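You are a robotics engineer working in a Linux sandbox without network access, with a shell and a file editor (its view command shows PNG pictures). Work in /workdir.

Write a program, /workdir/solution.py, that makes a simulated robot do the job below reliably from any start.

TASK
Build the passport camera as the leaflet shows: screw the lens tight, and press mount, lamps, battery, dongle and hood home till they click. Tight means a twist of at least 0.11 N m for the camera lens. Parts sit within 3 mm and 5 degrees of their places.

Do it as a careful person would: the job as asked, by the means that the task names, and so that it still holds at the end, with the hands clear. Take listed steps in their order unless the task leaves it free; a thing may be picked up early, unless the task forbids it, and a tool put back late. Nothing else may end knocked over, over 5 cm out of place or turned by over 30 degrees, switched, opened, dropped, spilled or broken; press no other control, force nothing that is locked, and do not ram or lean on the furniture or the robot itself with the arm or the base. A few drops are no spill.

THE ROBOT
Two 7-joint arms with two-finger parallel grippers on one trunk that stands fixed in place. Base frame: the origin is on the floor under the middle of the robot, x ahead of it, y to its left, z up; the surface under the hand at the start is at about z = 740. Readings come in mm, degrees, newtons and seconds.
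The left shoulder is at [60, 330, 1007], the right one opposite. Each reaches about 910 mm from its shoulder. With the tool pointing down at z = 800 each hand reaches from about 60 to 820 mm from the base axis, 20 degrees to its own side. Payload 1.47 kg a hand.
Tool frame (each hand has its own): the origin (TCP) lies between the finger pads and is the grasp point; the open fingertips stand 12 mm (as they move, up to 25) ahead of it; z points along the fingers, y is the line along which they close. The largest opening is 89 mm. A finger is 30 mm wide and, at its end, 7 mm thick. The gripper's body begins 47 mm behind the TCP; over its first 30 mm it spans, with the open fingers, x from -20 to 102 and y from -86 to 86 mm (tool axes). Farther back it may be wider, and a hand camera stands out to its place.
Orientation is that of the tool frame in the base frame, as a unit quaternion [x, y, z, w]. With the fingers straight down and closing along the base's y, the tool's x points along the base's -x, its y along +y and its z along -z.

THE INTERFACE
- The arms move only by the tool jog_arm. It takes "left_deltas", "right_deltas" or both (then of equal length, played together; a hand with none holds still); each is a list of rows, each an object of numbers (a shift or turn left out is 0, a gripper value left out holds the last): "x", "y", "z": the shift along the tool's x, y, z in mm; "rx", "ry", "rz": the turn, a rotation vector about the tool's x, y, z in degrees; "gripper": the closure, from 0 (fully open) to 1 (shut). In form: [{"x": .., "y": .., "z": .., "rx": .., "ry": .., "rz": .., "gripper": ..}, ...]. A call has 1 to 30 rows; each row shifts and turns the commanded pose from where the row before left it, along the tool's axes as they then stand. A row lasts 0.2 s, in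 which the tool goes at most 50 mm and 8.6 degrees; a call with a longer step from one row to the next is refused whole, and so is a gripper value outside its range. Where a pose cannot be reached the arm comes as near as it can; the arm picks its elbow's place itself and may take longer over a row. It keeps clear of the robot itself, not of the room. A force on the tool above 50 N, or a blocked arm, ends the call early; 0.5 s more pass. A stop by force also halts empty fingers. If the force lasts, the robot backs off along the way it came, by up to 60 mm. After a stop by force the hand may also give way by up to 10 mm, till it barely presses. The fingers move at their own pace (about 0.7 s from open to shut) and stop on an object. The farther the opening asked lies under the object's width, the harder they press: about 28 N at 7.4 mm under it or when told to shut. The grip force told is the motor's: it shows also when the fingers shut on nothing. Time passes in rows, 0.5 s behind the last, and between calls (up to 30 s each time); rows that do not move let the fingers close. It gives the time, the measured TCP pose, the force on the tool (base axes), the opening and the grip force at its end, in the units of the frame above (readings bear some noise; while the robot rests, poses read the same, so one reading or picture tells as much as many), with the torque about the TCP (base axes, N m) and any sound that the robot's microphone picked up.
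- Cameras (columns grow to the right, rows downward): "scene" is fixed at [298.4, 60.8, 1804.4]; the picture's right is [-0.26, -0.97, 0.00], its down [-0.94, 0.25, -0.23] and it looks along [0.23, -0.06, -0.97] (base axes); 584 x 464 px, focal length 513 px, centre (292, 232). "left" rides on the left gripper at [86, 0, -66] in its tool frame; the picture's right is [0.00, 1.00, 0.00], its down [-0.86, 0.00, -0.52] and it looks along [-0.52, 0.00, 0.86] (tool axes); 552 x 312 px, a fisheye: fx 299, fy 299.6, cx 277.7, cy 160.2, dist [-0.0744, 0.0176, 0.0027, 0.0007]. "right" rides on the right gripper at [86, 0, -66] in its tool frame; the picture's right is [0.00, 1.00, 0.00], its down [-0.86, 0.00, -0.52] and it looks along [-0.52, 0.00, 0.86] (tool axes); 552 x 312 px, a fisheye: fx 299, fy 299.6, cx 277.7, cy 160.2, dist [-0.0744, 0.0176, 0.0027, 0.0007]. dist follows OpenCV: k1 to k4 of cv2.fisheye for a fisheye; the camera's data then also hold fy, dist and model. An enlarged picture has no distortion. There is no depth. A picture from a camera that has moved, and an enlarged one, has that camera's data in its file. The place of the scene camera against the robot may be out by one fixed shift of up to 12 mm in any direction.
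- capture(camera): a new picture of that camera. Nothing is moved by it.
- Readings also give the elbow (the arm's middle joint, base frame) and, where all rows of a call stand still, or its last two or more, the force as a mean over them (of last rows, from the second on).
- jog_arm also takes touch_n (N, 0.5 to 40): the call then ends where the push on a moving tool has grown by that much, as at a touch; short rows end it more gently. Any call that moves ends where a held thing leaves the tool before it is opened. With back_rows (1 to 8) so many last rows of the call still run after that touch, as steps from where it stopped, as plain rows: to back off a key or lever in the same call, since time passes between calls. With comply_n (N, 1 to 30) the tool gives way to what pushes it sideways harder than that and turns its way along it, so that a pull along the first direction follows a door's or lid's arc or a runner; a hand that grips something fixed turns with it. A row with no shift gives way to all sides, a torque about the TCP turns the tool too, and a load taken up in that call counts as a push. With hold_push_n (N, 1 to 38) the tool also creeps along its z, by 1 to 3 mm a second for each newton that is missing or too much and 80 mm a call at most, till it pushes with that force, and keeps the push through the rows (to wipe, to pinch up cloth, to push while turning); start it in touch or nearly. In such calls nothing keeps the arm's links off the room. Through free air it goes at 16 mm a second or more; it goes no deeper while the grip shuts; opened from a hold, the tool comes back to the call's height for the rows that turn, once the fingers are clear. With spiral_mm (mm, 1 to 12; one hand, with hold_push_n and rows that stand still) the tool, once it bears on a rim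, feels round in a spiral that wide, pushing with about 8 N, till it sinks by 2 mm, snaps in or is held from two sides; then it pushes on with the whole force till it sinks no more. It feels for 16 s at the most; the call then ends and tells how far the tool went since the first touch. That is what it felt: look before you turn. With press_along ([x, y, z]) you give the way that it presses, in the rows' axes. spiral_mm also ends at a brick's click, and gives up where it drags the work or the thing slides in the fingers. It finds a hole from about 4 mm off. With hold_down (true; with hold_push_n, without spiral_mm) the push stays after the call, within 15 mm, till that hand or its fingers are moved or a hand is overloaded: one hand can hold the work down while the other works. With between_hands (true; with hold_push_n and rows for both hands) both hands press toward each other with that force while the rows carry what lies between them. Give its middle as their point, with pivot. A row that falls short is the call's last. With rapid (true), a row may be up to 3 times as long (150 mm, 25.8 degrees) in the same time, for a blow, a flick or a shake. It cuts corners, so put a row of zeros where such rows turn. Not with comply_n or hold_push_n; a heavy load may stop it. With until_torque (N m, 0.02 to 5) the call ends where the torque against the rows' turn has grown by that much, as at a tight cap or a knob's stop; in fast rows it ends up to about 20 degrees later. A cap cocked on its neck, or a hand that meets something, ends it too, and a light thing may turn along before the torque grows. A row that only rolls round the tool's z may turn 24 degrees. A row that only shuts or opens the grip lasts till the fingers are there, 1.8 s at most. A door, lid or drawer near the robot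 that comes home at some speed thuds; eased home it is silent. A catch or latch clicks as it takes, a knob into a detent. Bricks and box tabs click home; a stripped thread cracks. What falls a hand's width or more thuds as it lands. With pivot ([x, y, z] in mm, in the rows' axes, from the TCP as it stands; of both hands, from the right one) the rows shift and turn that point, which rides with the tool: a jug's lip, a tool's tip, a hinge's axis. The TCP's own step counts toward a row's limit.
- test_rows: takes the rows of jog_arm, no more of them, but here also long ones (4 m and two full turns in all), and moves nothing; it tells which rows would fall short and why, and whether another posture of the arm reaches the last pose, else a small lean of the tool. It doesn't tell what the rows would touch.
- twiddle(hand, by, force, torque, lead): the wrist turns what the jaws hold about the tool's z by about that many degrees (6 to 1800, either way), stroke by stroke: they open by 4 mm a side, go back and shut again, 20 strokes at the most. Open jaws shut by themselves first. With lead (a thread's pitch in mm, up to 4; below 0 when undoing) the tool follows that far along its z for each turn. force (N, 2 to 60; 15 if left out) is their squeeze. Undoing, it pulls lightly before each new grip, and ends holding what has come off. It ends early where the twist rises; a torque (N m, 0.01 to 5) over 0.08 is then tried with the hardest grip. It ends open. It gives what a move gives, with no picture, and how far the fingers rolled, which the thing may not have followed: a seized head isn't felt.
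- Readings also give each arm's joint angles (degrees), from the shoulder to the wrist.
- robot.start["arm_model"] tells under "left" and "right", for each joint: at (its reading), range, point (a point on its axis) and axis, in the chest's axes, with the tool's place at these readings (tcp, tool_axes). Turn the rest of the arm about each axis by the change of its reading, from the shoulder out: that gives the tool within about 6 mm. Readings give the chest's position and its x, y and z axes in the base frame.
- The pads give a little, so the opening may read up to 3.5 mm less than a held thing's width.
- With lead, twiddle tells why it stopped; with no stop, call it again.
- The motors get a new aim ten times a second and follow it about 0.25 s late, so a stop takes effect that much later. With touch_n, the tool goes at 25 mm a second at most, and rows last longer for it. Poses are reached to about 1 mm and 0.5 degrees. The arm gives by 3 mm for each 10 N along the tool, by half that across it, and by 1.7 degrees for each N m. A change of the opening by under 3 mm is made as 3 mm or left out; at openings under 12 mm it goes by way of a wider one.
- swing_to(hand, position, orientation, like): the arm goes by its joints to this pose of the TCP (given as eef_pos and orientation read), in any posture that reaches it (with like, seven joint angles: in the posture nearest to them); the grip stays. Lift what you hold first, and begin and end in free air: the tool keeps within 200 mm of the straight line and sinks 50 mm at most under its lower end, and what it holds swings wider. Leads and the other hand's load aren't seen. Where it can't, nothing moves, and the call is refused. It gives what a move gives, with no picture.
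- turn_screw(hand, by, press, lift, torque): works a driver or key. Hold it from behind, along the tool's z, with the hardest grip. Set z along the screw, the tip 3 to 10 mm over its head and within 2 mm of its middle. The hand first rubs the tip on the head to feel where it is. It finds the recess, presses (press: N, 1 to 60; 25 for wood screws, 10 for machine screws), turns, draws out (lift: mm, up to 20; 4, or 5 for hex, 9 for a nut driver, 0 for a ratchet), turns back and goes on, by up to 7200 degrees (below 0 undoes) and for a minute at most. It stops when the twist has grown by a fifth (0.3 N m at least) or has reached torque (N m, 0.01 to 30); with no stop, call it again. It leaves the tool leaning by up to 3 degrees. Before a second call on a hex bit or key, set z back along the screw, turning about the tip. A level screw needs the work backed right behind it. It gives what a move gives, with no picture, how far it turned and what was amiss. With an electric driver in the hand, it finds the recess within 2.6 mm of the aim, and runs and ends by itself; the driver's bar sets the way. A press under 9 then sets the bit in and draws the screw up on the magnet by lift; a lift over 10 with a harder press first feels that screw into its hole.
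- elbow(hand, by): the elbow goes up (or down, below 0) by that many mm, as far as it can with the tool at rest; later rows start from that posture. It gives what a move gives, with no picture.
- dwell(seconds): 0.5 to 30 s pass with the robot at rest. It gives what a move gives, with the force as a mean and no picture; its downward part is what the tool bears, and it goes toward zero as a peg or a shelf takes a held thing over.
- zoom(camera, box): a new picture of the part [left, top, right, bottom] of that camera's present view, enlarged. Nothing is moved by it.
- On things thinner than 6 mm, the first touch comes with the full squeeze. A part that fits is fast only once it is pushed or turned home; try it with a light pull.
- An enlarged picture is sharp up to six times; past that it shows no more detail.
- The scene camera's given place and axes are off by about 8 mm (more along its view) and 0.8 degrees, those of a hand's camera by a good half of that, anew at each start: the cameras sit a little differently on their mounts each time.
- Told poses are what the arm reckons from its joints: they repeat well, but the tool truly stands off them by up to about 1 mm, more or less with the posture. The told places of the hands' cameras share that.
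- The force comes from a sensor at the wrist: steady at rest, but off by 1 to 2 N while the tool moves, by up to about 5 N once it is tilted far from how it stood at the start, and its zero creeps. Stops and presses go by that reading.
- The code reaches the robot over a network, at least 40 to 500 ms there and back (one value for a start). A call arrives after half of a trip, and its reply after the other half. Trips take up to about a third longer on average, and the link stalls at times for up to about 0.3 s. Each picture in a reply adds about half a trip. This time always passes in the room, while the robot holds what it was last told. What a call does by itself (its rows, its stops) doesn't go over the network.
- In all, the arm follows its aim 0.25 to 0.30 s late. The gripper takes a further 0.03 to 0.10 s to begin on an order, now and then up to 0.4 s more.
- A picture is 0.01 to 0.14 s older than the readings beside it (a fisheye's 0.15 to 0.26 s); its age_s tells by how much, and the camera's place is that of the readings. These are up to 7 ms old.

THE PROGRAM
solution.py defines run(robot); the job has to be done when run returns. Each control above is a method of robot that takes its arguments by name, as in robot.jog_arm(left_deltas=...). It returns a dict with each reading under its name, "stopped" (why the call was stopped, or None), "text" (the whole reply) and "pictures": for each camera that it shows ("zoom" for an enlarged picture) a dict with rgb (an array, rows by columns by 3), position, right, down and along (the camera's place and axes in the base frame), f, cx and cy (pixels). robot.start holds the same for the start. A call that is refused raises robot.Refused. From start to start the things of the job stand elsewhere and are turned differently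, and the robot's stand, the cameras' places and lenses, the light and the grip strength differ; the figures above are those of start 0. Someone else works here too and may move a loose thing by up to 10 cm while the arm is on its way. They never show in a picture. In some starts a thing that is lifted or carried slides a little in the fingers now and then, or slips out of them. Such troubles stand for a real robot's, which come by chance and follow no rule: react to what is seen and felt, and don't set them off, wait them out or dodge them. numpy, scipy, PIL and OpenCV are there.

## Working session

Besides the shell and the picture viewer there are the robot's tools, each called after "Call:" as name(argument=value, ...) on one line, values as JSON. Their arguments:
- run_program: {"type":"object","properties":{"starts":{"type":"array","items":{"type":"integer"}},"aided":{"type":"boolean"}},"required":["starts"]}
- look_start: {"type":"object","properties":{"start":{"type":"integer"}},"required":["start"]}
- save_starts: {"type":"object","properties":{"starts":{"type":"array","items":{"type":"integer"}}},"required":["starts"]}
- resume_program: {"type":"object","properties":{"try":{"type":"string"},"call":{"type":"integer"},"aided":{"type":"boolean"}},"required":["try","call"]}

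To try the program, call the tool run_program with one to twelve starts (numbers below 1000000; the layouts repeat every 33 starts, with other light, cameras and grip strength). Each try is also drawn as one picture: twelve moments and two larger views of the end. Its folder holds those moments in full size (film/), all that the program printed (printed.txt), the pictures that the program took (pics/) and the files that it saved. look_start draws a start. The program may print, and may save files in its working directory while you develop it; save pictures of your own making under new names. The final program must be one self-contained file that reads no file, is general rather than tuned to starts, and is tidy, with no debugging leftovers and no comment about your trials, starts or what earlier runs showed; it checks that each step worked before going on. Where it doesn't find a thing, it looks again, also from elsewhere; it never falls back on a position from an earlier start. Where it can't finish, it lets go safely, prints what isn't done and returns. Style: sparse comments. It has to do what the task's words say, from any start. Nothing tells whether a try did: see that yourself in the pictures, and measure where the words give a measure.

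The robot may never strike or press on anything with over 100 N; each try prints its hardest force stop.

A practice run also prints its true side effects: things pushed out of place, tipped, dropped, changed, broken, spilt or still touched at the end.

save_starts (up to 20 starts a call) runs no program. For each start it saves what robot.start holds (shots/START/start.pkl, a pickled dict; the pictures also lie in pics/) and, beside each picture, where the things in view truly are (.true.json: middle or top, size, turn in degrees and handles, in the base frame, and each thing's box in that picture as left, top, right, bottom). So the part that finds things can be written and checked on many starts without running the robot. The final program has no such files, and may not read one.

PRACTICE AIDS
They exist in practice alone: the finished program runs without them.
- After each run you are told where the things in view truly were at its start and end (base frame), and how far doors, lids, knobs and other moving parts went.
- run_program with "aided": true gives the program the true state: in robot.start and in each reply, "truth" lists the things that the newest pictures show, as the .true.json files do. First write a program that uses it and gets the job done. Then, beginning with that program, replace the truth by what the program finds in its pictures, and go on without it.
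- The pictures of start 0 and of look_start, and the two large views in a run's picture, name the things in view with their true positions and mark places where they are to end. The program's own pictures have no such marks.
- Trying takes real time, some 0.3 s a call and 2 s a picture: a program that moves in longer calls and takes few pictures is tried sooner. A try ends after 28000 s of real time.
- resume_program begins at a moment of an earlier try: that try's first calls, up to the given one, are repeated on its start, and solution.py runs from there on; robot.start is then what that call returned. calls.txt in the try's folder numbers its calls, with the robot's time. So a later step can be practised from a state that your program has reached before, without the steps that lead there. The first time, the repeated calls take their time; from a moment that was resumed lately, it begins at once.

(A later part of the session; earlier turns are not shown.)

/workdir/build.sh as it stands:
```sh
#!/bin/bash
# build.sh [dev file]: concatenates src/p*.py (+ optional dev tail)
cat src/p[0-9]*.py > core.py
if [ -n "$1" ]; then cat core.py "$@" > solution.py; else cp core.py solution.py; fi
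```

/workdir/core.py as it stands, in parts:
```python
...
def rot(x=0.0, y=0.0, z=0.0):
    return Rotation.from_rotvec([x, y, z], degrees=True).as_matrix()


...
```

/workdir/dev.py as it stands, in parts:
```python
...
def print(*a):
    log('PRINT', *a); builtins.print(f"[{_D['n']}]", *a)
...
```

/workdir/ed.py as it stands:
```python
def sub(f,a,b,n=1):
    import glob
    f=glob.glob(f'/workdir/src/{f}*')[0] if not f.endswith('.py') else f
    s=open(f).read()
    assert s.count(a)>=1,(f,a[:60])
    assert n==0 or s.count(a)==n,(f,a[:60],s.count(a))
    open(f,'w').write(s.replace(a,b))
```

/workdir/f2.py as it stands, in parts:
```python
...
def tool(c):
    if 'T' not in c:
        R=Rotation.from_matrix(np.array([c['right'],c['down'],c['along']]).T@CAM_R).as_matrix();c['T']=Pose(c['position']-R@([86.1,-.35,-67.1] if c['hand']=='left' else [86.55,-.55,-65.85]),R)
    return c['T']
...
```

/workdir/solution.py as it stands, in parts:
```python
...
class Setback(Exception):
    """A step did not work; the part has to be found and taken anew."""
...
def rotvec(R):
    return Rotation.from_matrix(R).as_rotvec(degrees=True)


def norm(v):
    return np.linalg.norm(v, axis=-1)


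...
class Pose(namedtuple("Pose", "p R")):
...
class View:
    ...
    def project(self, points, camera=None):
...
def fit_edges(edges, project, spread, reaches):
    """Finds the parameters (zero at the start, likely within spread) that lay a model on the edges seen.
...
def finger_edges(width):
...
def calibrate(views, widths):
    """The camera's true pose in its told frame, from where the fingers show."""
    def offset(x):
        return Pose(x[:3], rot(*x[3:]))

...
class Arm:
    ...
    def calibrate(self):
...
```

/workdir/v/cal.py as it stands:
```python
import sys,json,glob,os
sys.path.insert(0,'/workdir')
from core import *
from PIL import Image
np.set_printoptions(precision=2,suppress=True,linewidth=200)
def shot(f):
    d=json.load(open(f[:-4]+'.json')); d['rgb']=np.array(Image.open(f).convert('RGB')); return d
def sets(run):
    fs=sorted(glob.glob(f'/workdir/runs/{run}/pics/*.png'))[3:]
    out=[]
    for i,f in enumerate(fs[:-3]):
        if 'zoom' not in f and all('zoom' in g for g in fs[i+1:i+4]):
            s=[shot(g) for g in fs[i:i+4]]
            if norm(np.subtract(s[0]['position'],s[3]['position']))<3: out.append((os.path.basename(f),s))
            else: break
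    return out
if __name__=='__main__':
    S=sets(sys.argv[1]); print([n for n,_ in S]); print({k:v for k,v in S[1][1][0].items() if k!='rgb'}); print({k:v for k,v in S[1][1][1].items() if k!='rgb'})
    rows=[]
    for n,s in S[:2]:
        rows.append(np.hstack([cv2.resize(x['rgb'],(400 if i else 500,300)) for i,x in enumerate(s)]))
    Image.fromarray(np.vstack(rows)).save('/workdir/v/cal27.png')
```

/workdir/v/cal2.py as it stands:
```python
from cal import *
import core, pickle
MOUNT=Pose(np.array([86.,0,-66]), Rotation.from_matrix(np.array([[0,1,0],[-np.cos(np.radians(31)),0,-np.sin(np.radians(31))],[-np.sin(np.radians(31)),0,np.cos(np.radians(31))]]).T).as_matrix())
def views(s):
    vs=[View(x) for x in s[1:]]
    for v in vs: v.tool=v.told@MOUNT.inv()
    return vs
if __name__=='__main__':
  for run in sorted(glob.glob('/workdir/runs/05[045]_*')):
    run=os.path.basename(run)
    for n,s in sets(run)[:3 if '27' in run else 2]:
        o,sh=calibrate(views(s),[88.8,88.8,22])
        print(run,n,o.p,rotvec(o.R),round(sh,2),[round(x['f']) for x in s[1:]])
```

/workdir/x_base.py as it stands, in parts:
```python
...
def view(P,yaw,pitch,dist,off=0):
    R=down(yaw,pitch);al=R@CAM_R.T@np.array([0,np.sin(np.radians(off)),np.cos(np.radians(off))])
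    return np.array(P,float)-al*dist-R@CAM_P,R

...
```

```bash
cd /workdir && cp solution.py v/solution_055.py && python - <<'E'
from ed import sub
sub('p3','''def fit_edges(edges, project, spread, reaches):
    """Finds the parameters (zero at the start, likely within spread) that lay a model on the edges seen.
''','''def fit_edges(edges, project, spread, reaches, start=0.0):
    """Finds the parameters (likely within spread of zero) that lay a model on the edges seen.
''')
sub('p3','''    x, share = np.zeros(len(spread)), 0.0
''','''    x, share = np.zeros(len(spread)) + start, 0.0
''')
sub('p3','''    x, share = fit_edges(lambda x: [(v, *finger_edges(w)) for v, w in zip(views, widths)],
                         lambda x, v, points: v.project(v.tool(points), v.told @ offset(x)),
                         np.array([4, 4, 4, 0.4, 0.4, 0.4]), [80, 60, 45, 30, 20, 12, 8, 5, 3, 3])
    return offset(x), share
''','''    edges = [(view, *finger_edges(width)) for view, width in zip(views, widths)]
    fits = [fit_edges(lambda x: edges, lambda x, v, points: v.project(v.tool(points), v.told @ offset(x)),
                      [4, 4, 4, 0.4, 0.4, 0.4], [80, 60, 45, 30, 20, 12, 8, 5, 3, 3], [*shift, 0, 0, 0])
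            for shift in product((0, -8, 8), repeat=3)]
    x, share = max(fits, key=lambda fit: fit[1])
    return offset(x), share
''')
sub('p6','''        if share < 0.4:
            raise Setback(f"the {self.hand} camera''','''        if share < 0.3:
            raise Setback(f"the {self.hand} camera''')
E
./build.sh && cat > v/cal4.py <<'E'
from cal2 import *
import time
rng=np.random.default_rng(0); worst=0;bad=0;n_=0
for run in sorted(glob.glob('/workdir/runs/05[045]_*')):
    run=os.path.basename(run)
    for n,s in sets(run)[:3 if '27' in run else 2]:
        t=time.process_time(); o,sh=calibrate(views(s),[88.8,88.8,22]); t=time.process_time()-t
        out=[]
        for k in range(2):
            d=rng.normal(size=3); d*=16/norm(d)   # true offset of 16 mm
            vs=views(s)
            for v in vs: v.told=v.told@Pose(o.p-d,np.eye(3))
            o2,sh2=calibrate(vs,[88.8,88.8,22]); out.append((round(float(norm(o2.p-d)),1),round(float(sh2),2)))
        print(run,n[4:-4],o.p,rotvec(o.R),round(sh,2),f't{t:.1f}',out)
E
cd v && python cal4.py
```

```text
050_start1 left [ 2.79  3.66 -0.87] [-0.15 -0.31 -0.02] 0.64 t1.4 [(14.8, 0.1), (14.3, 0.11)]
050_start1 right [ 0.44 -4.06 -2.06] [0.1  0.17 0.54] 0.54 t1.3 [(0.8, 0.56), (0.3, 0.53)]
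050_start12 left [-2.11 -1.93  1.47] [-0.04  0.31  0.12] 0.61 t1.4 [(0.2, 0.58), (0.1, 0.6)]
050_start12 right [-2.9  -0.26  8.41] [-0.   -0.02 -0.16] 0.57 t1.3 [(10.3, 0.14), (0.7, 0.57)]
050_start16 left [-3.38  4.69 -5.36] [-0.25  0.06 -0.19] 0.64 t1.0 [(0.2, 0.65), (0.2, 0.65)]
050_start16 right [-1.58 -0.59 -2.98] [-0.16 -0.02 -0.1 ] 0.63 t1.1 [(0.2, 0.63), (0.5, 0.63)]
050_start5 left [-1.87  2.13 -5.29] [-0.26 -0.14  0.09] 0.54 t1.1 [(0.2, 0.54), (9.3, 0.2)]
050_start5 right [ 2.33  4.47 -3.05] [-0.31 -0.02 -0.16] 0.56 t1.1 [(0.2, 0.54), (0.0, 0.56)]
050_start7 left [ 3.38 -0.78  0.63] [-0.25  0.07 -0.21] 0.42 t1.1 [(1.0, 0.48), (1.2, 0.42)]
050_start7 right [1.48 0.78 4.48] [-0.28 -0.02  0.16] 0.6 t1.1 [(0.9, 0.61), (0.2, 0.6)]
054_start20 left [-1.54 -6.01 -7.37] [ 0.01 -0.19 -0.2 ] 0.62 t1.1 [(14.0, 0.11), (0.7, 0.55)]
054_start20 right [-1.12 -3.71  1.62] [-0.12  0.1  -0.3 ] 0.54 t1.1 [(0.3, 0.53), (1.5, 0.49)]
054_start21 left [ 0.34 -5.22  1.83] [0.01 0.08 0.41] 0.52 t1.1 [(14.0, 0.09), (0.3, 0.5)]
054_start21 right [-1.24  0.35  6.43] [-0.16  0.31 -0.11] 0.59 t1.1 [(12.1, 0.08), (14.4, 0.11)]
054_start22 left [0.74 4.6  3.  ] [ 0.13 -0.06 -0.11] 0.64 t1.1 [(0.2, 0.63), (8.2, 0.23)]
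054_start22 right [-0.45  2.66 -2.15] [-0.25 -0.26  0.13] 0.63 t1.1 [(15.5, 0.09), (10.3, 0.15)]
054_start23 left [-2.29 -1.14 -3.86] [-0.22  0.2  -0.26] 0.63 t1.1 [(14.4, 0.09), (0.2, 0.64)]
054_start23 right [ 0.34 -2.05  2.44] [0.06 0.03 0.27] 0.63 t1.1 [(14.9, 0.11), (0.5, 0.63)]
054_start24 left [-0.34 -0.17  6.08] [-0.06 -0.15 -0.03] 0.61 t1.1 [(0.6, 0.62), (11.8, 0.14)]
054_start24 right [  2.18  -4.03 -10.74] [-0.15 -0.19  0.04] 0.64 t1.0 [(13.7, 0.14), (0.2, 0.64)]
055_start25 left [-0.03 -1.26 -4.97] [-0.16  0.32 -0.06] 0.64 t1.1 [(0.2, 0.64), (0.2, 0.64)]
055_start25 right [ -1.33  -3.17 -11.6 ] [-0.24 -0.1  -0.51] 0.57 t1.0 [(1.3, 0.5), (1.3, 0.46)]
055_start26 left [ -2.86  -3.73 -10.61] [-0.15 -0.16 -0.36] 0.59 t1.1 [(12.7, 0.07), (0.2, 0.58)]
055_start26 right [ 0.2  -3.84  4.01] [ 0.4  -0.07 -0.07] 0.53 t1.1 [(0.4, 0.53), (0.6, 0.6)]
055_start27 left [ 0.63 -0.89 -2.18] [0.02 0.02 0.02] 0.64 t1.0 [(12.3, 0.23), (14.6, 0.12)]
055_start27 right [-6.72 -5.1   8.69] [ 0.36  0.05 -0.14] 0.53 t1.0 [(16.1, 0.11), (16.1, 0.11)]
055_start27 right [-5.44 -5.34  8.34] [ 0.27 -0.48  0.07] 0.45 t1.1 [(15.2, 0.07), (9.8, 0.07)]
055_start28 left [ 2.5  -1.82 -7.86] [-0.22  0.02 -0.13] 0.57 t1.1 [(16.7, 0.15), (14.4, 0.15)]
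055_start28 right [-0.62 -2.24 -5.54] [-0.19  0.17 -0.16] 0.64 t1.1 [(0.2, 0.64), (11.2, 0.15)]
055_start29 left [-3.75  2.27  3.71] [-0.17  0.09  0.21] 0.42 t1.1 [(12.5, 0.14), (12.1, 0.06)]
055_start29 right [-0.83  0.1   3.54] [-0.11 -0.13 -0.54] 0.63 t1.1 [(14.6, 0.1), (15.5, 0.1)]
```

```bash
cd /workdir/v && cat > cal5.py <<'E'
from cal2 import *
import time
def variant(grid,reaches,coarse):
    def cal(views,widths):
        offset=lambda x: Pose(x[:3],rot(*x[3:]))
        edges=[(v,*finger_edges(w)) for v,w in zip(views,widths)]
        def fit(start,spread,reaches):
            return fit_edges(lambda x: edges, lambda x,v,p: v.project(v.tool(p),v.told@offset(x)),[spread]*3+[.4]*3,reaches,start)
        x,sh=max((fit([*s,0,0,0],coarse,reaches) for s in product(grid,repeat=3)),key=lambda f:f[1])
        x,sh=fit(x,4,[12,8,5,3,3])
        return offset(x),sh
    return cal
V={'A':variant((0,-8,8),[80,60,45,30,20,12,8,5,3],30),'B':variant((0,-8,8),[45,30,20,12,8,5,3],30),'C':variant((0,-9,9),[60,45,30,20,12,8,5,3],30)}
cases=[]
rng=np.random.default_rng(0)
for run in sorted(glob.glob('/workdir/runs/05[045]_*')):
    run=os.path.basename(run)
    for n,s in sets(run)[:3 if '27' in run else 2]:
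        o,sh=calibrate(views(s),[88.8,88.8,22]); d=rng.normal(size=(2,3)); cases.append((s,o,sh,d*16/norm(d)[:,None]))
for name,cal in V.items():
    bad=0; dev=[]; t=time.process_time(); low=1
    for s,o,sh,ds in cases:
        o1,sh1=cal(views(s),[88.8,88.8,22]); dev.append(norm(o1.p-o.p)); low=min(low,sh1)
        for d in ds:
            vs=views(s)
            for v in vs: v.told=v.told@Pose(o.p-d,np.eye(3))
            o2,sh2=cal(vs,[88.8,88.8,22]); bad+=norm(o2.p-d)>2.5 or sh2<0.3
    print(name,'bad',bad,'of',2*len(cases),'dev max',round(max(dev),2),'median',round(np.median(dev),2),'lowest share',round(low,2),'t',round((time.process_time()-t)/3/len(cases),1),flush=True)
E
python cal5.py
```

```text
A bad 0 of 62 dev max 0.07 median 0.01 lowest share 0.41 t 1.2
B bad 1 of 62 dev max 0.09 median 0.0 lowest share 0.41 t 0.7
C bad 0 of 62 dev max 0.05 median 0.0 lowest share 0.41 t 0.9
```

```bash
cd /workdir && python - <<'E'
from ed import sub
sub('p3','''    edges = [(view, *finger_edges(width)) for view, width in zip(views, widths)]
    fits = [fit_edges(lambda x: edges, lambda x, v, points: v.project(v.tool(points), v.told @ offset(x)),
                      [4, 4, 4, 0.4, 0.4, 0.4], [80, 60, 45, 30, 20, 12, 8, 5, 3, 3], [*shift, 0, 0, 0])
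            for shift in product((0, -8, 8), repeat=3)]
    x, share = max(fits, key=lambda fit: fit[1])
    return offset(x), share
''','''    def fit(start, spread, reaches):
        return fit_edges(lambda x: edges, lambda x, view, points: view.project(view.tool(points), view.told @ offset(x)),
                         [spread] * 3 + [0.4] * 3, reaches, start)

    edges = [(view, *finger_edges(width)) for view, width in zip(views, widths)]
    rough = [fit([*shift, 0, 0, 0], 30, [80, 60, 45, 30, 20, 12, 8, 5, 3]) for shift in product((0, -8, 8), repeat=3)]
    x, share = fit(max(rough, key=lambda found: found[1])[0], 4, [12, 8, 5, 3, 3])
    return offset(x), share
'''.replace("lambda x, view, points: view.project(view.tool(points), view.told @ offset(x))","lambda x, v, points: v.project(v.tool(points), v.told @ offset(x))"))
E
./build.sh && awk 'length>120' solution.py | wc -l && (cd v && python cal4.py | awk '{print $1,$2,$(NF-3),$(NF-2),$(NF-1),$NF}' | tail -12) && diff v/solution_055.py solution.py; md5sum solution.py
```

```text
0
054_start24 right [(0.4, 0.64), (0.2, 0.64)]
055_start25 left [(0.2, 0.64), (0.3, 0.64)]
055_start25 right [(1.3, 0.49), (1.3, 0.46)]
055_start26 left [(0.3, 0.57), (0.2, 0.57)]
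055_start26 right [(0.4, 0.53), (0.6, 0.6)]
055_start27 left [(0.1, 0.64), (0.2, 0.64)]
055_start27 right [(0.2, 0.53), (0.2, 0.53)]
055_start27 right [(1.2, 0.33), (0.4, 0.46)]
055_start28 left [(0.2, 0.57), (0.1, 0.57)]
055_start28 right [(0.2, 0.64), (0.2, 0.64)]
055_start29 left [(0.4, 0.43), (0.4, 0.42)]
055_start29 right [(0.4, 0.63), (0.3, 0.63)]
389,390c389,390
< def fit_edges(edges, project, spread, reaches):
<     """Finds the parameters (zero at the start, likely within spread) that lay a model on the edges seen.
---
> def fit_edges(edges, project, spread, reaches, start=0.0):
>     """Finds the parameters (likely within spread of zero) that lay a model on the edges seen.
395c395
<     x, share = np.zeros(len(spread)), 0.0
---
>     x, share = np.zeros(len(spread)) + start, 0.0
461,463c461,467
<     x, share = fit_edges(lambda x: [(v, *finger_edges(w)) for v, w in zip(views, widths)],
<                          lambda x, v, points: v.project(v.tool(points), v.told @ offset(x)),
<                          np.array([4, 4, 4, 0.4, 0.4, 0.4]), [80, 60, 45, 30, 20, 12, 8, 5, 3, 3])
---
>     def fit(start, spread, reaches):
>         return fit_edges(lambda x: edges, lambda x, v, points: v.project(v.tool(points), v.told @ offset(x)),
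>                          [spread] * 3 + [0.4] * 3, reaches, start)
> 
>     edges = [(view, *finger_edges(width)) for view, width in zip(views, widths)]
>     rough = [fit([*shift, 0, 0, 0], 30, [80, 60, 45, 30, 20, 12, 8, 5, 3]) for shift in product((0, -8, 8), repeat=3)]
>     x, share = fit(max(rough, key=lambda found: found[1])[0], 4, [12, 8, 5, 3, 3])
1377c1381
<         if share < 0.4:
---
>         if share < 0.3:
4b78b722ec24417797256f7f407c7e8b  solution.py
```

Call:
run_program(starts=[27,30,31,32])

```text
start 27: the program ran to its end; ended at 1045 s after 443 calls; force stops 0; side effects: none; picture: runs/056_start27/film.png
truly, at the start (base frame, mm): camera housing middle [598.0, -71.0, 760.0], turned -84.0 degrees; sensor board middle [565.0, 118.0, 756.0], turned -95.0 degrees; lens filter middle [643.0, 114.0, 745.0], turned -76.0 degrees; lens mount middle [814.0, 321.0, 747.0], turned -151.0 degrees; camera lens middle [498.0, 192.0, 762.0], turned -145.0 degrees; lens hood middle [715.0, 106.0, 752.0], turned -44.0 degrees; iris emitter middle [740.0, -307.0, 750.0], turned 18.0 degrees; flash pod middle [516.0, -279.0, 750.0], turned 100.0 degrees; flash pod middle [818.0, -396.0, 750.0], turned -165.0 degrees; flash pod middle [596.0, -450.0, 750.0], turned -30.0 degrees; iris emitter middle [609.0, -264.0, 750.0], turned 14.0 degrees; flash pod middle [535.0, -396.0, 750.0], turned 176.0 degrees; flash pod middle [415.0, -455.0, 750.0], turned -169.0 degrees; flash pod middle [644.0, -342.0, 750.0], turned -178.0 degrees; camera battery middle [727.0, -251.0, 751.0], turned 119.0 degrees; signing dongle middle [566.0, -339.0, 746.0], turned 55.0 degrees
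truly, at the end (base frame, mm): camera housing middle [598.0, -71.0, 760.0], turned -84.0 degrees; sensor board middle [594.0, -41.0, 772.0], turned -84.0 degrees; lens filter middle [594.0, -41.0, 783.0], turned -90.0 degrees; lens mount middle [595.0, -41.0, 777.0], turned 96.0 degrees; camera lens middle [498.0, 192.0, 762.0], turned -145.0 degrees; lens hood middle [715.0, 106.0, 752.0], turned -44.0 degrees; iris emitter middle [601.0, -101.0, 777.0], turned 78.0 degrees; flash pod middle [557.0, -88.0, 777.0], turned 117.0 degrees; flash pod middle [864.0, -343.0, 750.0], turned -165.0 degrees; flash pod middle [641.0, -79.0, 777.0], turned 0.0 degrees; iris emitter middle [588.0, 18.0, 777.0], turned 28.0 degrees; flash pod middle [632.0, 6.0, 777.0], turned -139.0 degrees; flash pod middle [548.0, -4.0, 777.0], turned -109.0 degrees; flash pod middle [654.0, -35.0, 777.0], turned -148.0 degrees; camera battery middle [727.0, -251.0, 751.0], turned 119.0 degrees; signing dongle middle [566.0, -339.0, 746.0], turned 55.0 degrees
Looking again: the fingers missed the pod
Looking again: the pod is not where it was
Looking again: the pod is out of reach
Looking again: the fingers met something over the pod
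Looking again: the pod is not where it was
Looking again: the pod is not where it was
Looking again: the pod is out of reach
Looking again: the pod is not where it was
Looking again: the pod is not where it was
Looking again: the pod is not where it was
Not done: fit the pod, fit the battery, fit the dongle, fit the lens, fit the hood

start 30: the program ran to its end; ended at 1095 s after 501 calls; force stops 0; side effects: none; picture: runs/056_start30/film.png
truly, at the start (base frame, mm): camera housing middle [623.0, 60.0, 760.0], turned -89.0 degrees; sensor board middle [680.0, 282.0, 756.0], turned -72.0 degrees; lens filter middle [742.0, 367.0, 745.0], turned -109.0 degrees; lens mount middle [875.0, 448.0, 747.0], turned 88.0 degrees; camera lens middle [488.0, 380.0, 762.0], turned 173.0 degrees; lens hood middle [549.0, 286.0, 752.0], turned 30.0 degrees; iris emitter middle [384.0, -223.0, 750.0], turned -136.0 degrees; flash pod middle [500.0, -218.0, 750.0], turned -72.0 degrees; flash pod middle [731.0, -131.0, 750.0], turned 10.0 degrees; flash pod middle [568.0, -133.0, 750.0], turned 105.0 degrees; iris emitter middle [635.0, -207.0, 750.0], turned 110.0 degrees; flash pod middle [435.0, -133.0, 750.0], turned -100.0 degrees; flash pod middle [513.0, -74.0, 750.0], turned 95.0 degrees; flash pod middle [555.0, -393.0, 750.0], turned 169.0 degrees; camera battery middle [487.0, 113.0, 751.0], turned -11.0 degrees; signing dongle middle [634.0, -325.0, 746.0], turned -3.0 degrees
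truly, at the end (base frame, mm): camera housing middle [623.0, 60.0, 760.0], turned -89.0 degrees; sensor board middle [623.0, 89.0, 772.0], turned -89.0 degrees; lens filter middle [622.0, 90.0, 783.0], turned -135.0 degrees; lens mount middle [623.0, 90.0, 777.0], turned 93.0 degrees; camera lens middle [623.0, 90.0, 800.0], turned 149.0 degrees; lens hood middle [623.0, 90.0, 827.0], turned 15.0 degrees; iris emitter middle [622.0, 150.0, 777.0], turned -121.0 degrees; flash pod middle [581.0, 46.0, 777.0], turned -57.0 degrees; flash pod middle [683.0, 91.0, 777.0], turned 17.0 degrees; flash pod middle [563.0, 89.0, 777.0], turned 111.0 degrees; iris emitter middle [624.0, 30.0, 777.0], turned 140.0 degrees; flash pod middle [580.0, 131.0, 777.0], turned -84.0 degrees; flash pod middle [665.0, 133.0, 777.0], turned 125.0 degrees; flash pod middle [666.0, 48.0, 777.0], turned -146.0 degrees; camera battery middle [655.0, -28.0, 777.0], turned -89.0 degrees; signing dongle middle [580.0, -29.0, 788.0], turned 91.0 degrees
Looking again: the part slipped out of the fingers
The camera is built.

start 31: the program ran to its end; ended at 782 s after 392 calls; force stops 0; side effects: none; picture: runs/056_start31/film.png
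truly, at the start (base frame, mm): camera housing middle [518.0, -39.0, 760.0], turned 0.0 degrees; sensor board middle [622.0, 197.0, 756.0], turned -79.0 degrees; lens filter middle [678.0, -46.0, 745.0], turned 66.0 degrees; lens mount middle [441.0, 135.0, 747.0], turned -166.0 degrees; camera lens middle [736.0, 279.0, 762.0], turned 147.0 degrees; lens hood middle [764.0, 365.0, 752.0], turned -172.0 degrees; iris emitter middle [569.0, -317.0, 750.0], turned -9.0 degrees; flash pod middle [688.0, 131.0, 750.0], turned -158.0 degrees; flash pod middle [600.0, -208.0, 750.0], turned 20.0 degrees; flash pod middle [704.0, -89.0, 750.0], turned 79.0 degrees; iris emitter middle [720.0, 19.0, 750.0], turned 147.0 degrees; flash pod middle [524.0, -162.0, 750.0], turned -175.0 degrees; flash pod middle [491.0, -222.0, 750.0], turned 40.0 degrees; flash pod middle [673.0, -196.0, 750.0], turned -56.0 degrees; camera battery middle [573.0, -432.0, 751.0], turned -118.0 degrees; signing dongle middle [740.0, -141.0, 746.0], turned -127.0 degrees
truly, at the end (base frame, mm): camera housing middle [518.0, -39.0, 760.0], turned 0.0 degrees; sensor board middle [488.0, -39.0, 772.0], turned 0.0 degrees; lens filter middle [488.0, -39.0, 783.0], turned 79.0 degrees; lens mount middle [488.0, -39.0, 777.0], turned -180.0 degrees; camera lens middle [488.0, -39.0, 801.0], turned 120.0 degrees; lens hood middle [488.0, -39.0, 827.0], turned 143.0 degrees; iris emitter middle [428.0, -39.0, 777.0], turned 20.0 degrees; flash pod middle [530.0, -82.0, 777.0], turned 172.0 degrees; flash pod middle [488.0, 21.0, 777.0], turned 51.0 degrees; flash pod middle [530.0, 3.0, 777.0], turned 94.0 degrees; iris emitter middle [548.0, -39.0, 777.0], turned 147.0 degrees; flash pod middle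 [445.0, 3.0, 777.0], turned -160.0 degrees; flash pod middle [445.0, -81.0, 777.0], turned 55.0 degrees; flash pod middle [487.0, -99.0, 777.0], turned -41.0 degrees; camera battery middle [606.0, -10.0, 777.0], turned 0.0 degrees; signing dongle middle [605.0, -85.0, 788.0], turned 179.0 degrees
The camera is built.

start 32: the program ran to its end; ended at 894 s after 427 calls; force stops 0; side effects: none; picture: runs/056_start32/film.png
truly, at the start (base frame, mm): camera housing middle [653.0, 35.0, 760.0], turned -83.0 degrees; sensor board middle [617.0, 215.0, 756.0], turned -66.0 degrees; lens filter middle [723.0, 252.0, 745.0], turned -12.0 degrees; lens mount middle [597.0, 317.0, 755.0], turned -147.0 degrees; camera lens middle [603.0, 453.0, 762.0], turned 172.0 degrees; lens hood middle [680.0, 417.0, 752.0], turned 134.0 degrees; iris emitter middle [502.0, -146.0, 750.0], turned -38.0 degrees; flash pod middle [759.0, -276.0, 750.0], turned 23.0 degrees; flash pod middle [718.0, -129.0, 750.0], turned 13.0 degrees; flash pod middle [747.0, -394.0, 750.0], turned -124.0 degrees; iris emitter middle [594.0, -454.0, 750.0], turned 150.0 degrees; flash pod middle [581.0, -159.0, 750.0], turned 157.0 degrees; flash pod middle [540.0, -296.0, 750.0], turned -140.0 degrees; flash pod middle [768.0, -318.0, 750.0], turned 100.0 degrees; camera battery middle [473.0, 11.0, 751.0], turned 119.0 degrees; signing dongle middle [879.0, -319.0, 746.0], turned -143.0 degrees
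truly, at the end (base frame, mm): camera housing middle [653.0, 35.0, 760.0], turned -83.0 degrees; sensor board middle [649.0, 65.0, 772.0], turned -83.0 degrees; lens filter middle [649.0, 65.0, 783.0], turned -59.0 degrees; lens mount middle [649.0, 65.0, 777.0], turned -83.0 degrees; camera lens middle [603.0, 453.0, 762.0], turned 172.0 degrees; lens hood middle [680.0, 417.0, 752.0], turned 134.0 degrees; iris emitter middle [642.0, 124.0, 777.0], turned -23.0 degrees; flash pod middle [696.0, 28.0, 777.0], turned 38.0 degrees; flash pod middle [612.0, 18.0, 777.0], turned 28.0 degrees; flash pod middle [686.0, 112.0, 777.0], turned -78.0 degrees; iris emitter middle [656.0, 5.0, 777.0], turned -165.0 degrees; flash pod middle [602.0, 102.0, 777.0], turned -172.0 degrees; flash pod middle [590.0, 58.0, 777.0], turned -110.0 degrees; flash pod middle [709.0, 72.0, 777.0], turned 145.0 degrees; camera battery middle [693.0, -49.0, 777.0], turned 97.0 degrees; signing dongle middle [925.0, -319.0, 746.0], turned -143.0 degrees
Looking again: there was no room to take the dongle
Looking again: there was no room to take the dongle
Looking again: the dongle is out of reach
Looking again: the dongle is out of reach
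Looking again: the dongle is out of reach
Looking again: the dongle is out of reach
Looking again: the dongle is out of reach
Not done: fit the dongle, fit the lens, fit the hood
```

View /workdir/runs/056_start32/film.png

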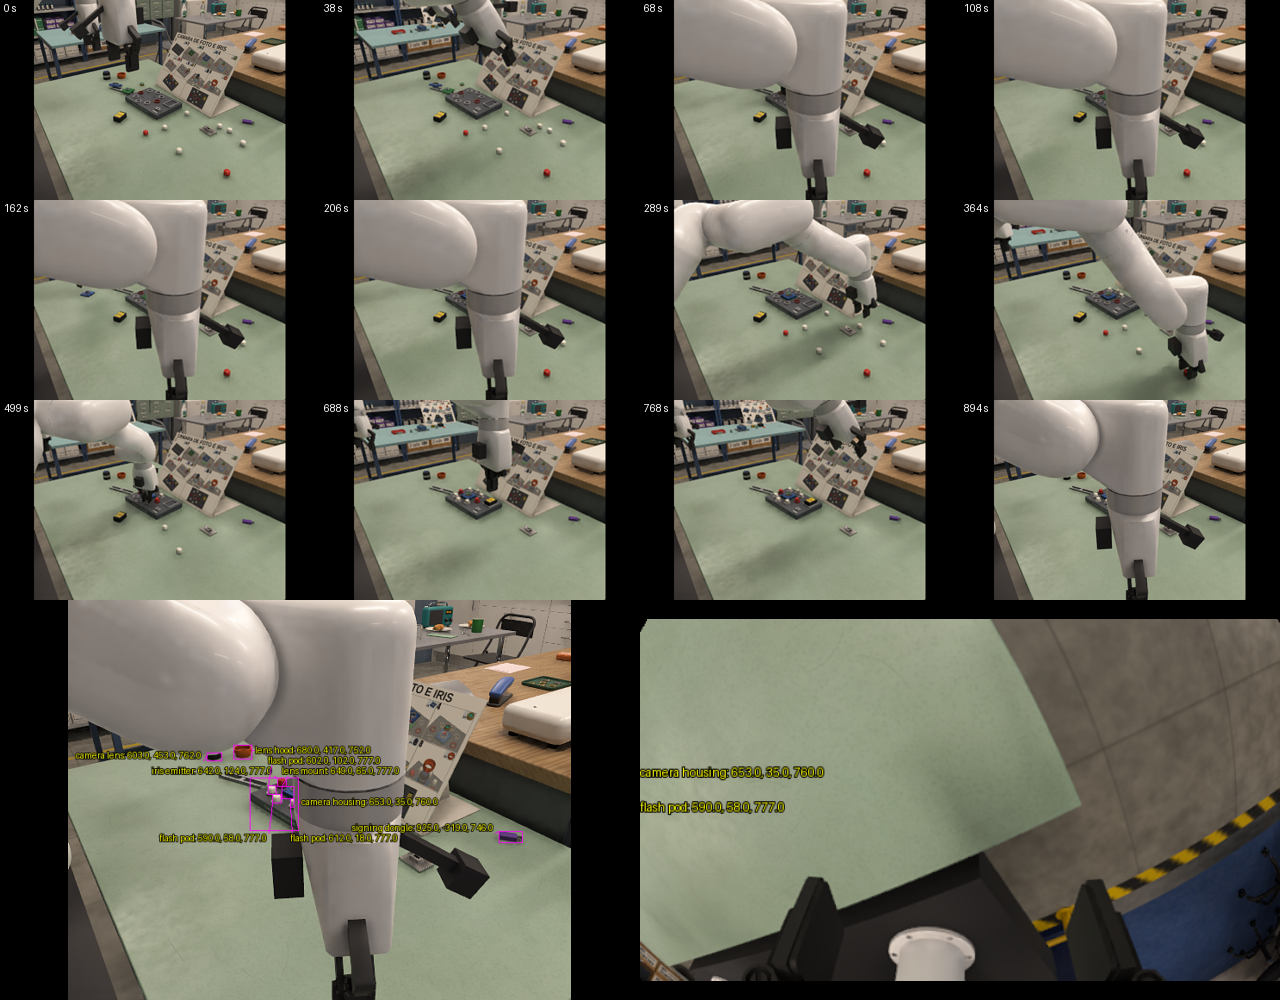

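View /workdir/runs/056_start27/film.png

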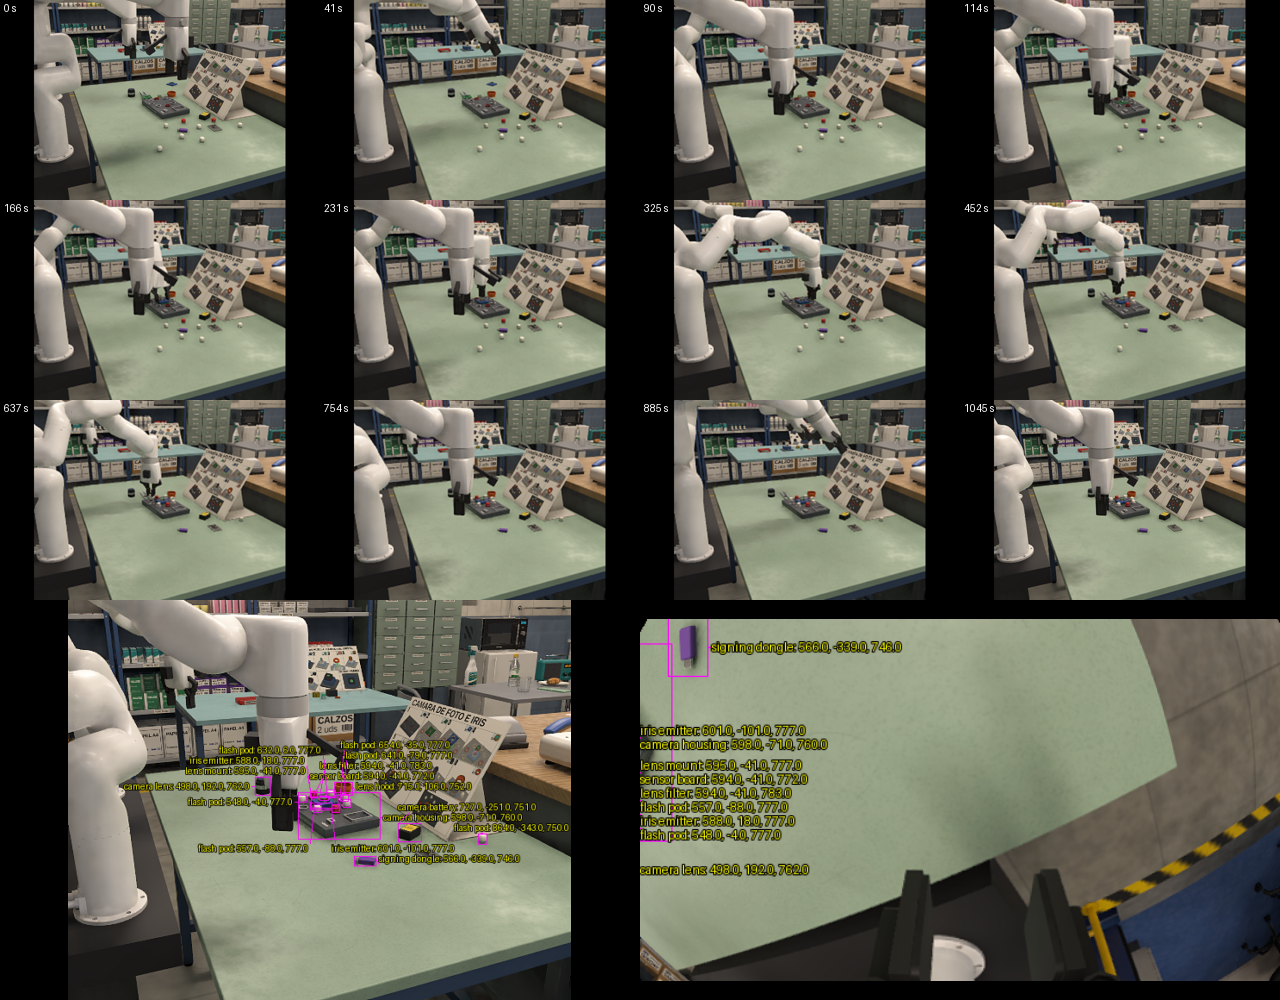

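```bash
cd /workdir && cp solution.py v/solution_056.py && ./build.sh dev.py && cat t40.py | head -60; cat mkres.py; cat seg.sh; cat lg.sh
```

```text
import glob,re,sys
kind=sys.argv[1]
for f in sorted(glob.glob('runs/*/log.txt')):
    if int(f[5:8])<15: continue
    L=open(f).read().split('\n'); cur=None; last=None
    for i,l in enumerate(L):
        m=re.search(r'==== INSTALL (\w+)',l)
        if m: cur=m[1]
        m=re.search(r'#(\d+) .*=> <([-\d.]+),([-\d.]+),([-\d.]+) y(-?\d+) p(-?\d+)>',l)
        if m: last=float(m[4]); pitch=m[6]; n=m[1]
        m=re.search(r'-> <[-\d.]+,[-\d.]+,([-\d.]+) .* hold .* at <[-\d.]+,[-\d.]+,([-\d.]+) ',l)
        if m and cur==kind:
            home=last-(float(m[2])-float(m[1])); hs=[]; res=''
            for k in L[i+1:i+16]:
                mm=re.search(r'hold_push_n=(\d+).*=> <([-\d.]+),([-\d.]+),([-\d.]+)',k)
                if mm: hs.append(f"{float(mm[4])-home:.1f}")
                if 'enclosed' in k: res+=' E'
                if re.search(r' 1r g\d',k): res+=' released'; break
                if 'sight(' in k: break
            fin=next((k.strip() for k in L[i:] if re.match(r'\s*-> [-\d.]+ *$',k) or 'SETBACK' in k),'')
            print(f[5:-8],n,'p'+pitch,' '.join(hs),res,fin[:50])
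# mkres.py RUNDIR CALL : builds solution.py that resumes from the state saved after that call
import sys,pickle,zlib,base64,os,glob
d=sorted(glob.glob(f'runs/{sys.argv[1]}*'))[0]
S=pickle.load(open(d+'/log.pkl','rb'))['states'];n=int(sys.argv[2]);st=S[n]
for a in st[1]['arms']:
    w=a[1]['wide'][1];w['shot']=dict(w['shot'],rgb=w['shot']['rgb']*0)
open('v/res.py','w').write(f"RESUME = {base64.b64encode(zlib.compress(pickle.dumps((n,st)))).decode()!r}\n")
os.system('./build.sh dev.py v/res.py '+' '.join(sys.argv[3:]));print(d,n,os.path.getsize('solution.py'))
#!/bin/bash
# seg.sh RUN FROMCALL TOCALL [width]
awk -v a=$2 -v b=$3 '{if (match($0,/#[0-9]+ /)) n=substr($0,RSTART+1,RLENGTH-2)+0} n>=a && n<=b' runs/$1/log.txt | grep -v "capture\|zoom\|fit housing\|g89 =>\|park(\|prepare\|empty_h\|survey()" | sed 's/  */ /g; s/jog_arm //; s/hold_push_n/P/; s/touch_n/T/' | cut -c1-${4:-170}
#!/bin/bash
# lg.sh RUN : digest of logs
for d in runs/$1*; do echo "## $d $(tail -1 $d/printed.txt | cut -c1-80)"; grep -n "PRINT\|!!\|Traceback\|Error\|REFUSED\|left the tool\|thud\|crack\|above 50\|blocked\|set_down(\|spiral_mm" $d/log.txt | sed 's/  */ /g' | cut -c1-${2:-190} | head -${3:-25}; done
```

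Call:
run_program(starts=[27,32], aided=true)

```text
start 27: the program ran to its end; ended at 1112 s after 485 calls; force stops 0; side effects: none; picture: runs/057_start27/film.png
truly, at the start (base frame, mm): camera housing middle [598.0, -71.0, 760.0], turned -84.0 degrees; sensor board middle [565.0, 118.0, 756.0], turned -95.0 degrees; lens filter middle [643.0, 114.0, 745.0], turned -76.0 degrees; lens mount middle [814.0, 321.0, 747.0], turned -151.0 degrees; camera lens middle [498.0, 192.0, 762.0], turned -145.0 degrees; lens hood middle [715.0, 106.0, 752.0], turned -44.0 degrees; iris emitter middle [740.0, -307.0, 750.0], turned 18.0 degrees; flash pod middle [516.0, -279.0, 750.0], turned 100.0 degrees; flash pod middle [818.0, -396.0, 750.0], turned -165.0 degrees; flash pod middle [596.0, -450.0, 750.0], turned -30.0 degrees; iris emitter middle [609.0, -264.0, 750.0], turned 14.0 degrees; flash pod middle [535.0, -396.0, 750.0], turned 176.0 degrees; flash pod middle [415.0, -455.0, 750.0], turned -169.0 degrees; flash pod middle [644.0, -342.0, 750.0], turned -178.0 degrees; camera battery middle [727.0, -251.0, 751.0], turned 119.0 degrees; signing dongle middle [566.0, -339.0, 746.0], turned 55.0 degrees
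truly, at the end (base frame, mm): camera housing middle [598.0, -71.0, 760.0], turned -84.0 degrees; sensor board middle [594.0, -41.0, 772.0], turned -85.0 degrees; lens filter middle [595.0, -41.0, 783.0], turned -92.0 degrees; lens mount middle [595.0, -41.0, 777.0], turned 96.0 degrees; camera lens middle [595.0, -41.0, 801.0], turned -162.0 degrees; lens hood middle [595.0, -41.0, 827.0], turned -59.0 degrees; iris emitter middle [601.0, -101.0, 777.0], turned 32.0 degrees; flash pod middle [549.0, -3.0, 777.0], turned 127.0 degrees; flash pod middle [655.0, -35.0, 777.0], turned -137.0 degrees; flash pod middle [633.0, 5.0, 777.0], turned 14.0 degrees; iris emitter middle [589.0, 19.0, 777.0], turned 40.0 degrees; flash pod middle [557.0, -87.0, 777.0], turned -155.0 degrees; flash pod middle [535.0, -47.0, 777.0], turned -124.0 degrees; flash pod middle [641.0, -79.0, 777.0], turned -148.0 degrees; camera battery middle [636.0, -155.0, 777.0], turned 96.0 degrees; signing dongle middle [562.0, -163.0, 788.0], turned 96.0 degrees
[67] Looking again: the fingers met something over the mount
[485] The camera is built.
calls 485 time 1111.6

start 32: the program ran to its end; ended at 983 s after 462 calls; force stops 0; side effects: none; picture: runs/057_start32/film.png
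truly, at the start (base frame, mm): camera housing middle [653.0, 35.0, 760.0], turned -83.0 degrees; sensor board middle [617.0, 215.0, 756.0], turned -66.0 degrees; lens filter middle [723.0, 252.0, 745.0], turned -12.0 degrees; lens mount middle [597.0, 317.0, 755.0], turned -147.0 degrees; camera lens middle [603.0, 453.0, 762.0], turned 172.0 degrees; lens hood middle [680.0, 417.0, 752.0], turned 134.0 degrees; iris emitter middle [502.0, -146.0, 750.0], turned -38.0 degrees; flash pod middle [759.0, -276.0, 750.0], turned 23.0 degrees; flash pod middle [718.0, -129.0, 750.0], turned 13.0 degrees; flash pod middle [747.0, -394.0, 750.0], turned -124.0 degrees; iris emitter middle [594.0, -454.0, 750.0], turned 150.0 degrees; flash pod middle [581.0, -159.0, 750.0], turned 157.0 degrees; flash pod middle [540.0, -296.0, 750.0], turned -140.0 degrees; flash pod middle [768.0, -318.0, 750.0], turned 100.0 degrees; camera battery middle [473.0, 11.0, 751.0], turned 119.0 degrees; signing dongle middle [879.0, -319.0, 746.0], turned -143.0 degrees
truly, at the end (base frame, mm): camera housing middle [653.0, 35.0, 760.0], turned -83.0 degrees; lens filter middle [649.0, 65.0, 783.0], turned 3.0 degrees; lens mount middle [649.0, 65.0, 777.0], turned 97.0 degrees; camera lens middle [603.0, 453.0, 762.0], turned 172.0 degrees; lens hood middle [680.0, 417.0, 752.0], turned 134.0 degrees; iris emitter middle [642.0, 124.0, 777.0], turned -23.0 degrees; flash pod middle [696.0, 28.0, 777.0], turned 38.0 degrees; flash pod middle [612.0, 18.0, 777.0], turned 28.0 degrees; flash pod middle [686.0, 112.0, 777.0], turned -78.0 degrees; iris emitter middle [656.0, 5.0, 777.0], turned -164.0 degrees; flash pod middle [602.0, 102.0, 777.0], turned 171.0 degrees; flash pod middle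 [590.0, 58.0, 777.0], turned -112.0 degrees; flash pod middle [709.0, 72.0, 777.0], turned 145.0 degrees; camera battery middle [693.0, -49.0, 777.0], turned 97.0 degrees; signing dongle middle [924.0, -320.0, 746.0], turned -143.0 degrees; board rest middle [604.0, 252.0, 745.0], turned -70.0 degrees
[61] Looking again: the mount is not where it was
[358] Looking again: there was no room to take the dongle
[381] Looking again: there was no room to take the dongle
[399] Looking again: the dongle is out of reach
[415] Looking again: the dongle is out of reach
[431] Looking again: the dongle is out of reach
[446] Looking again: the dongle is out of reach
[461] Looking again: the dongle is out of reach
[462] Not done: fit the dongle, fit the lens, fit the hood
calls 462 time 982.9
```

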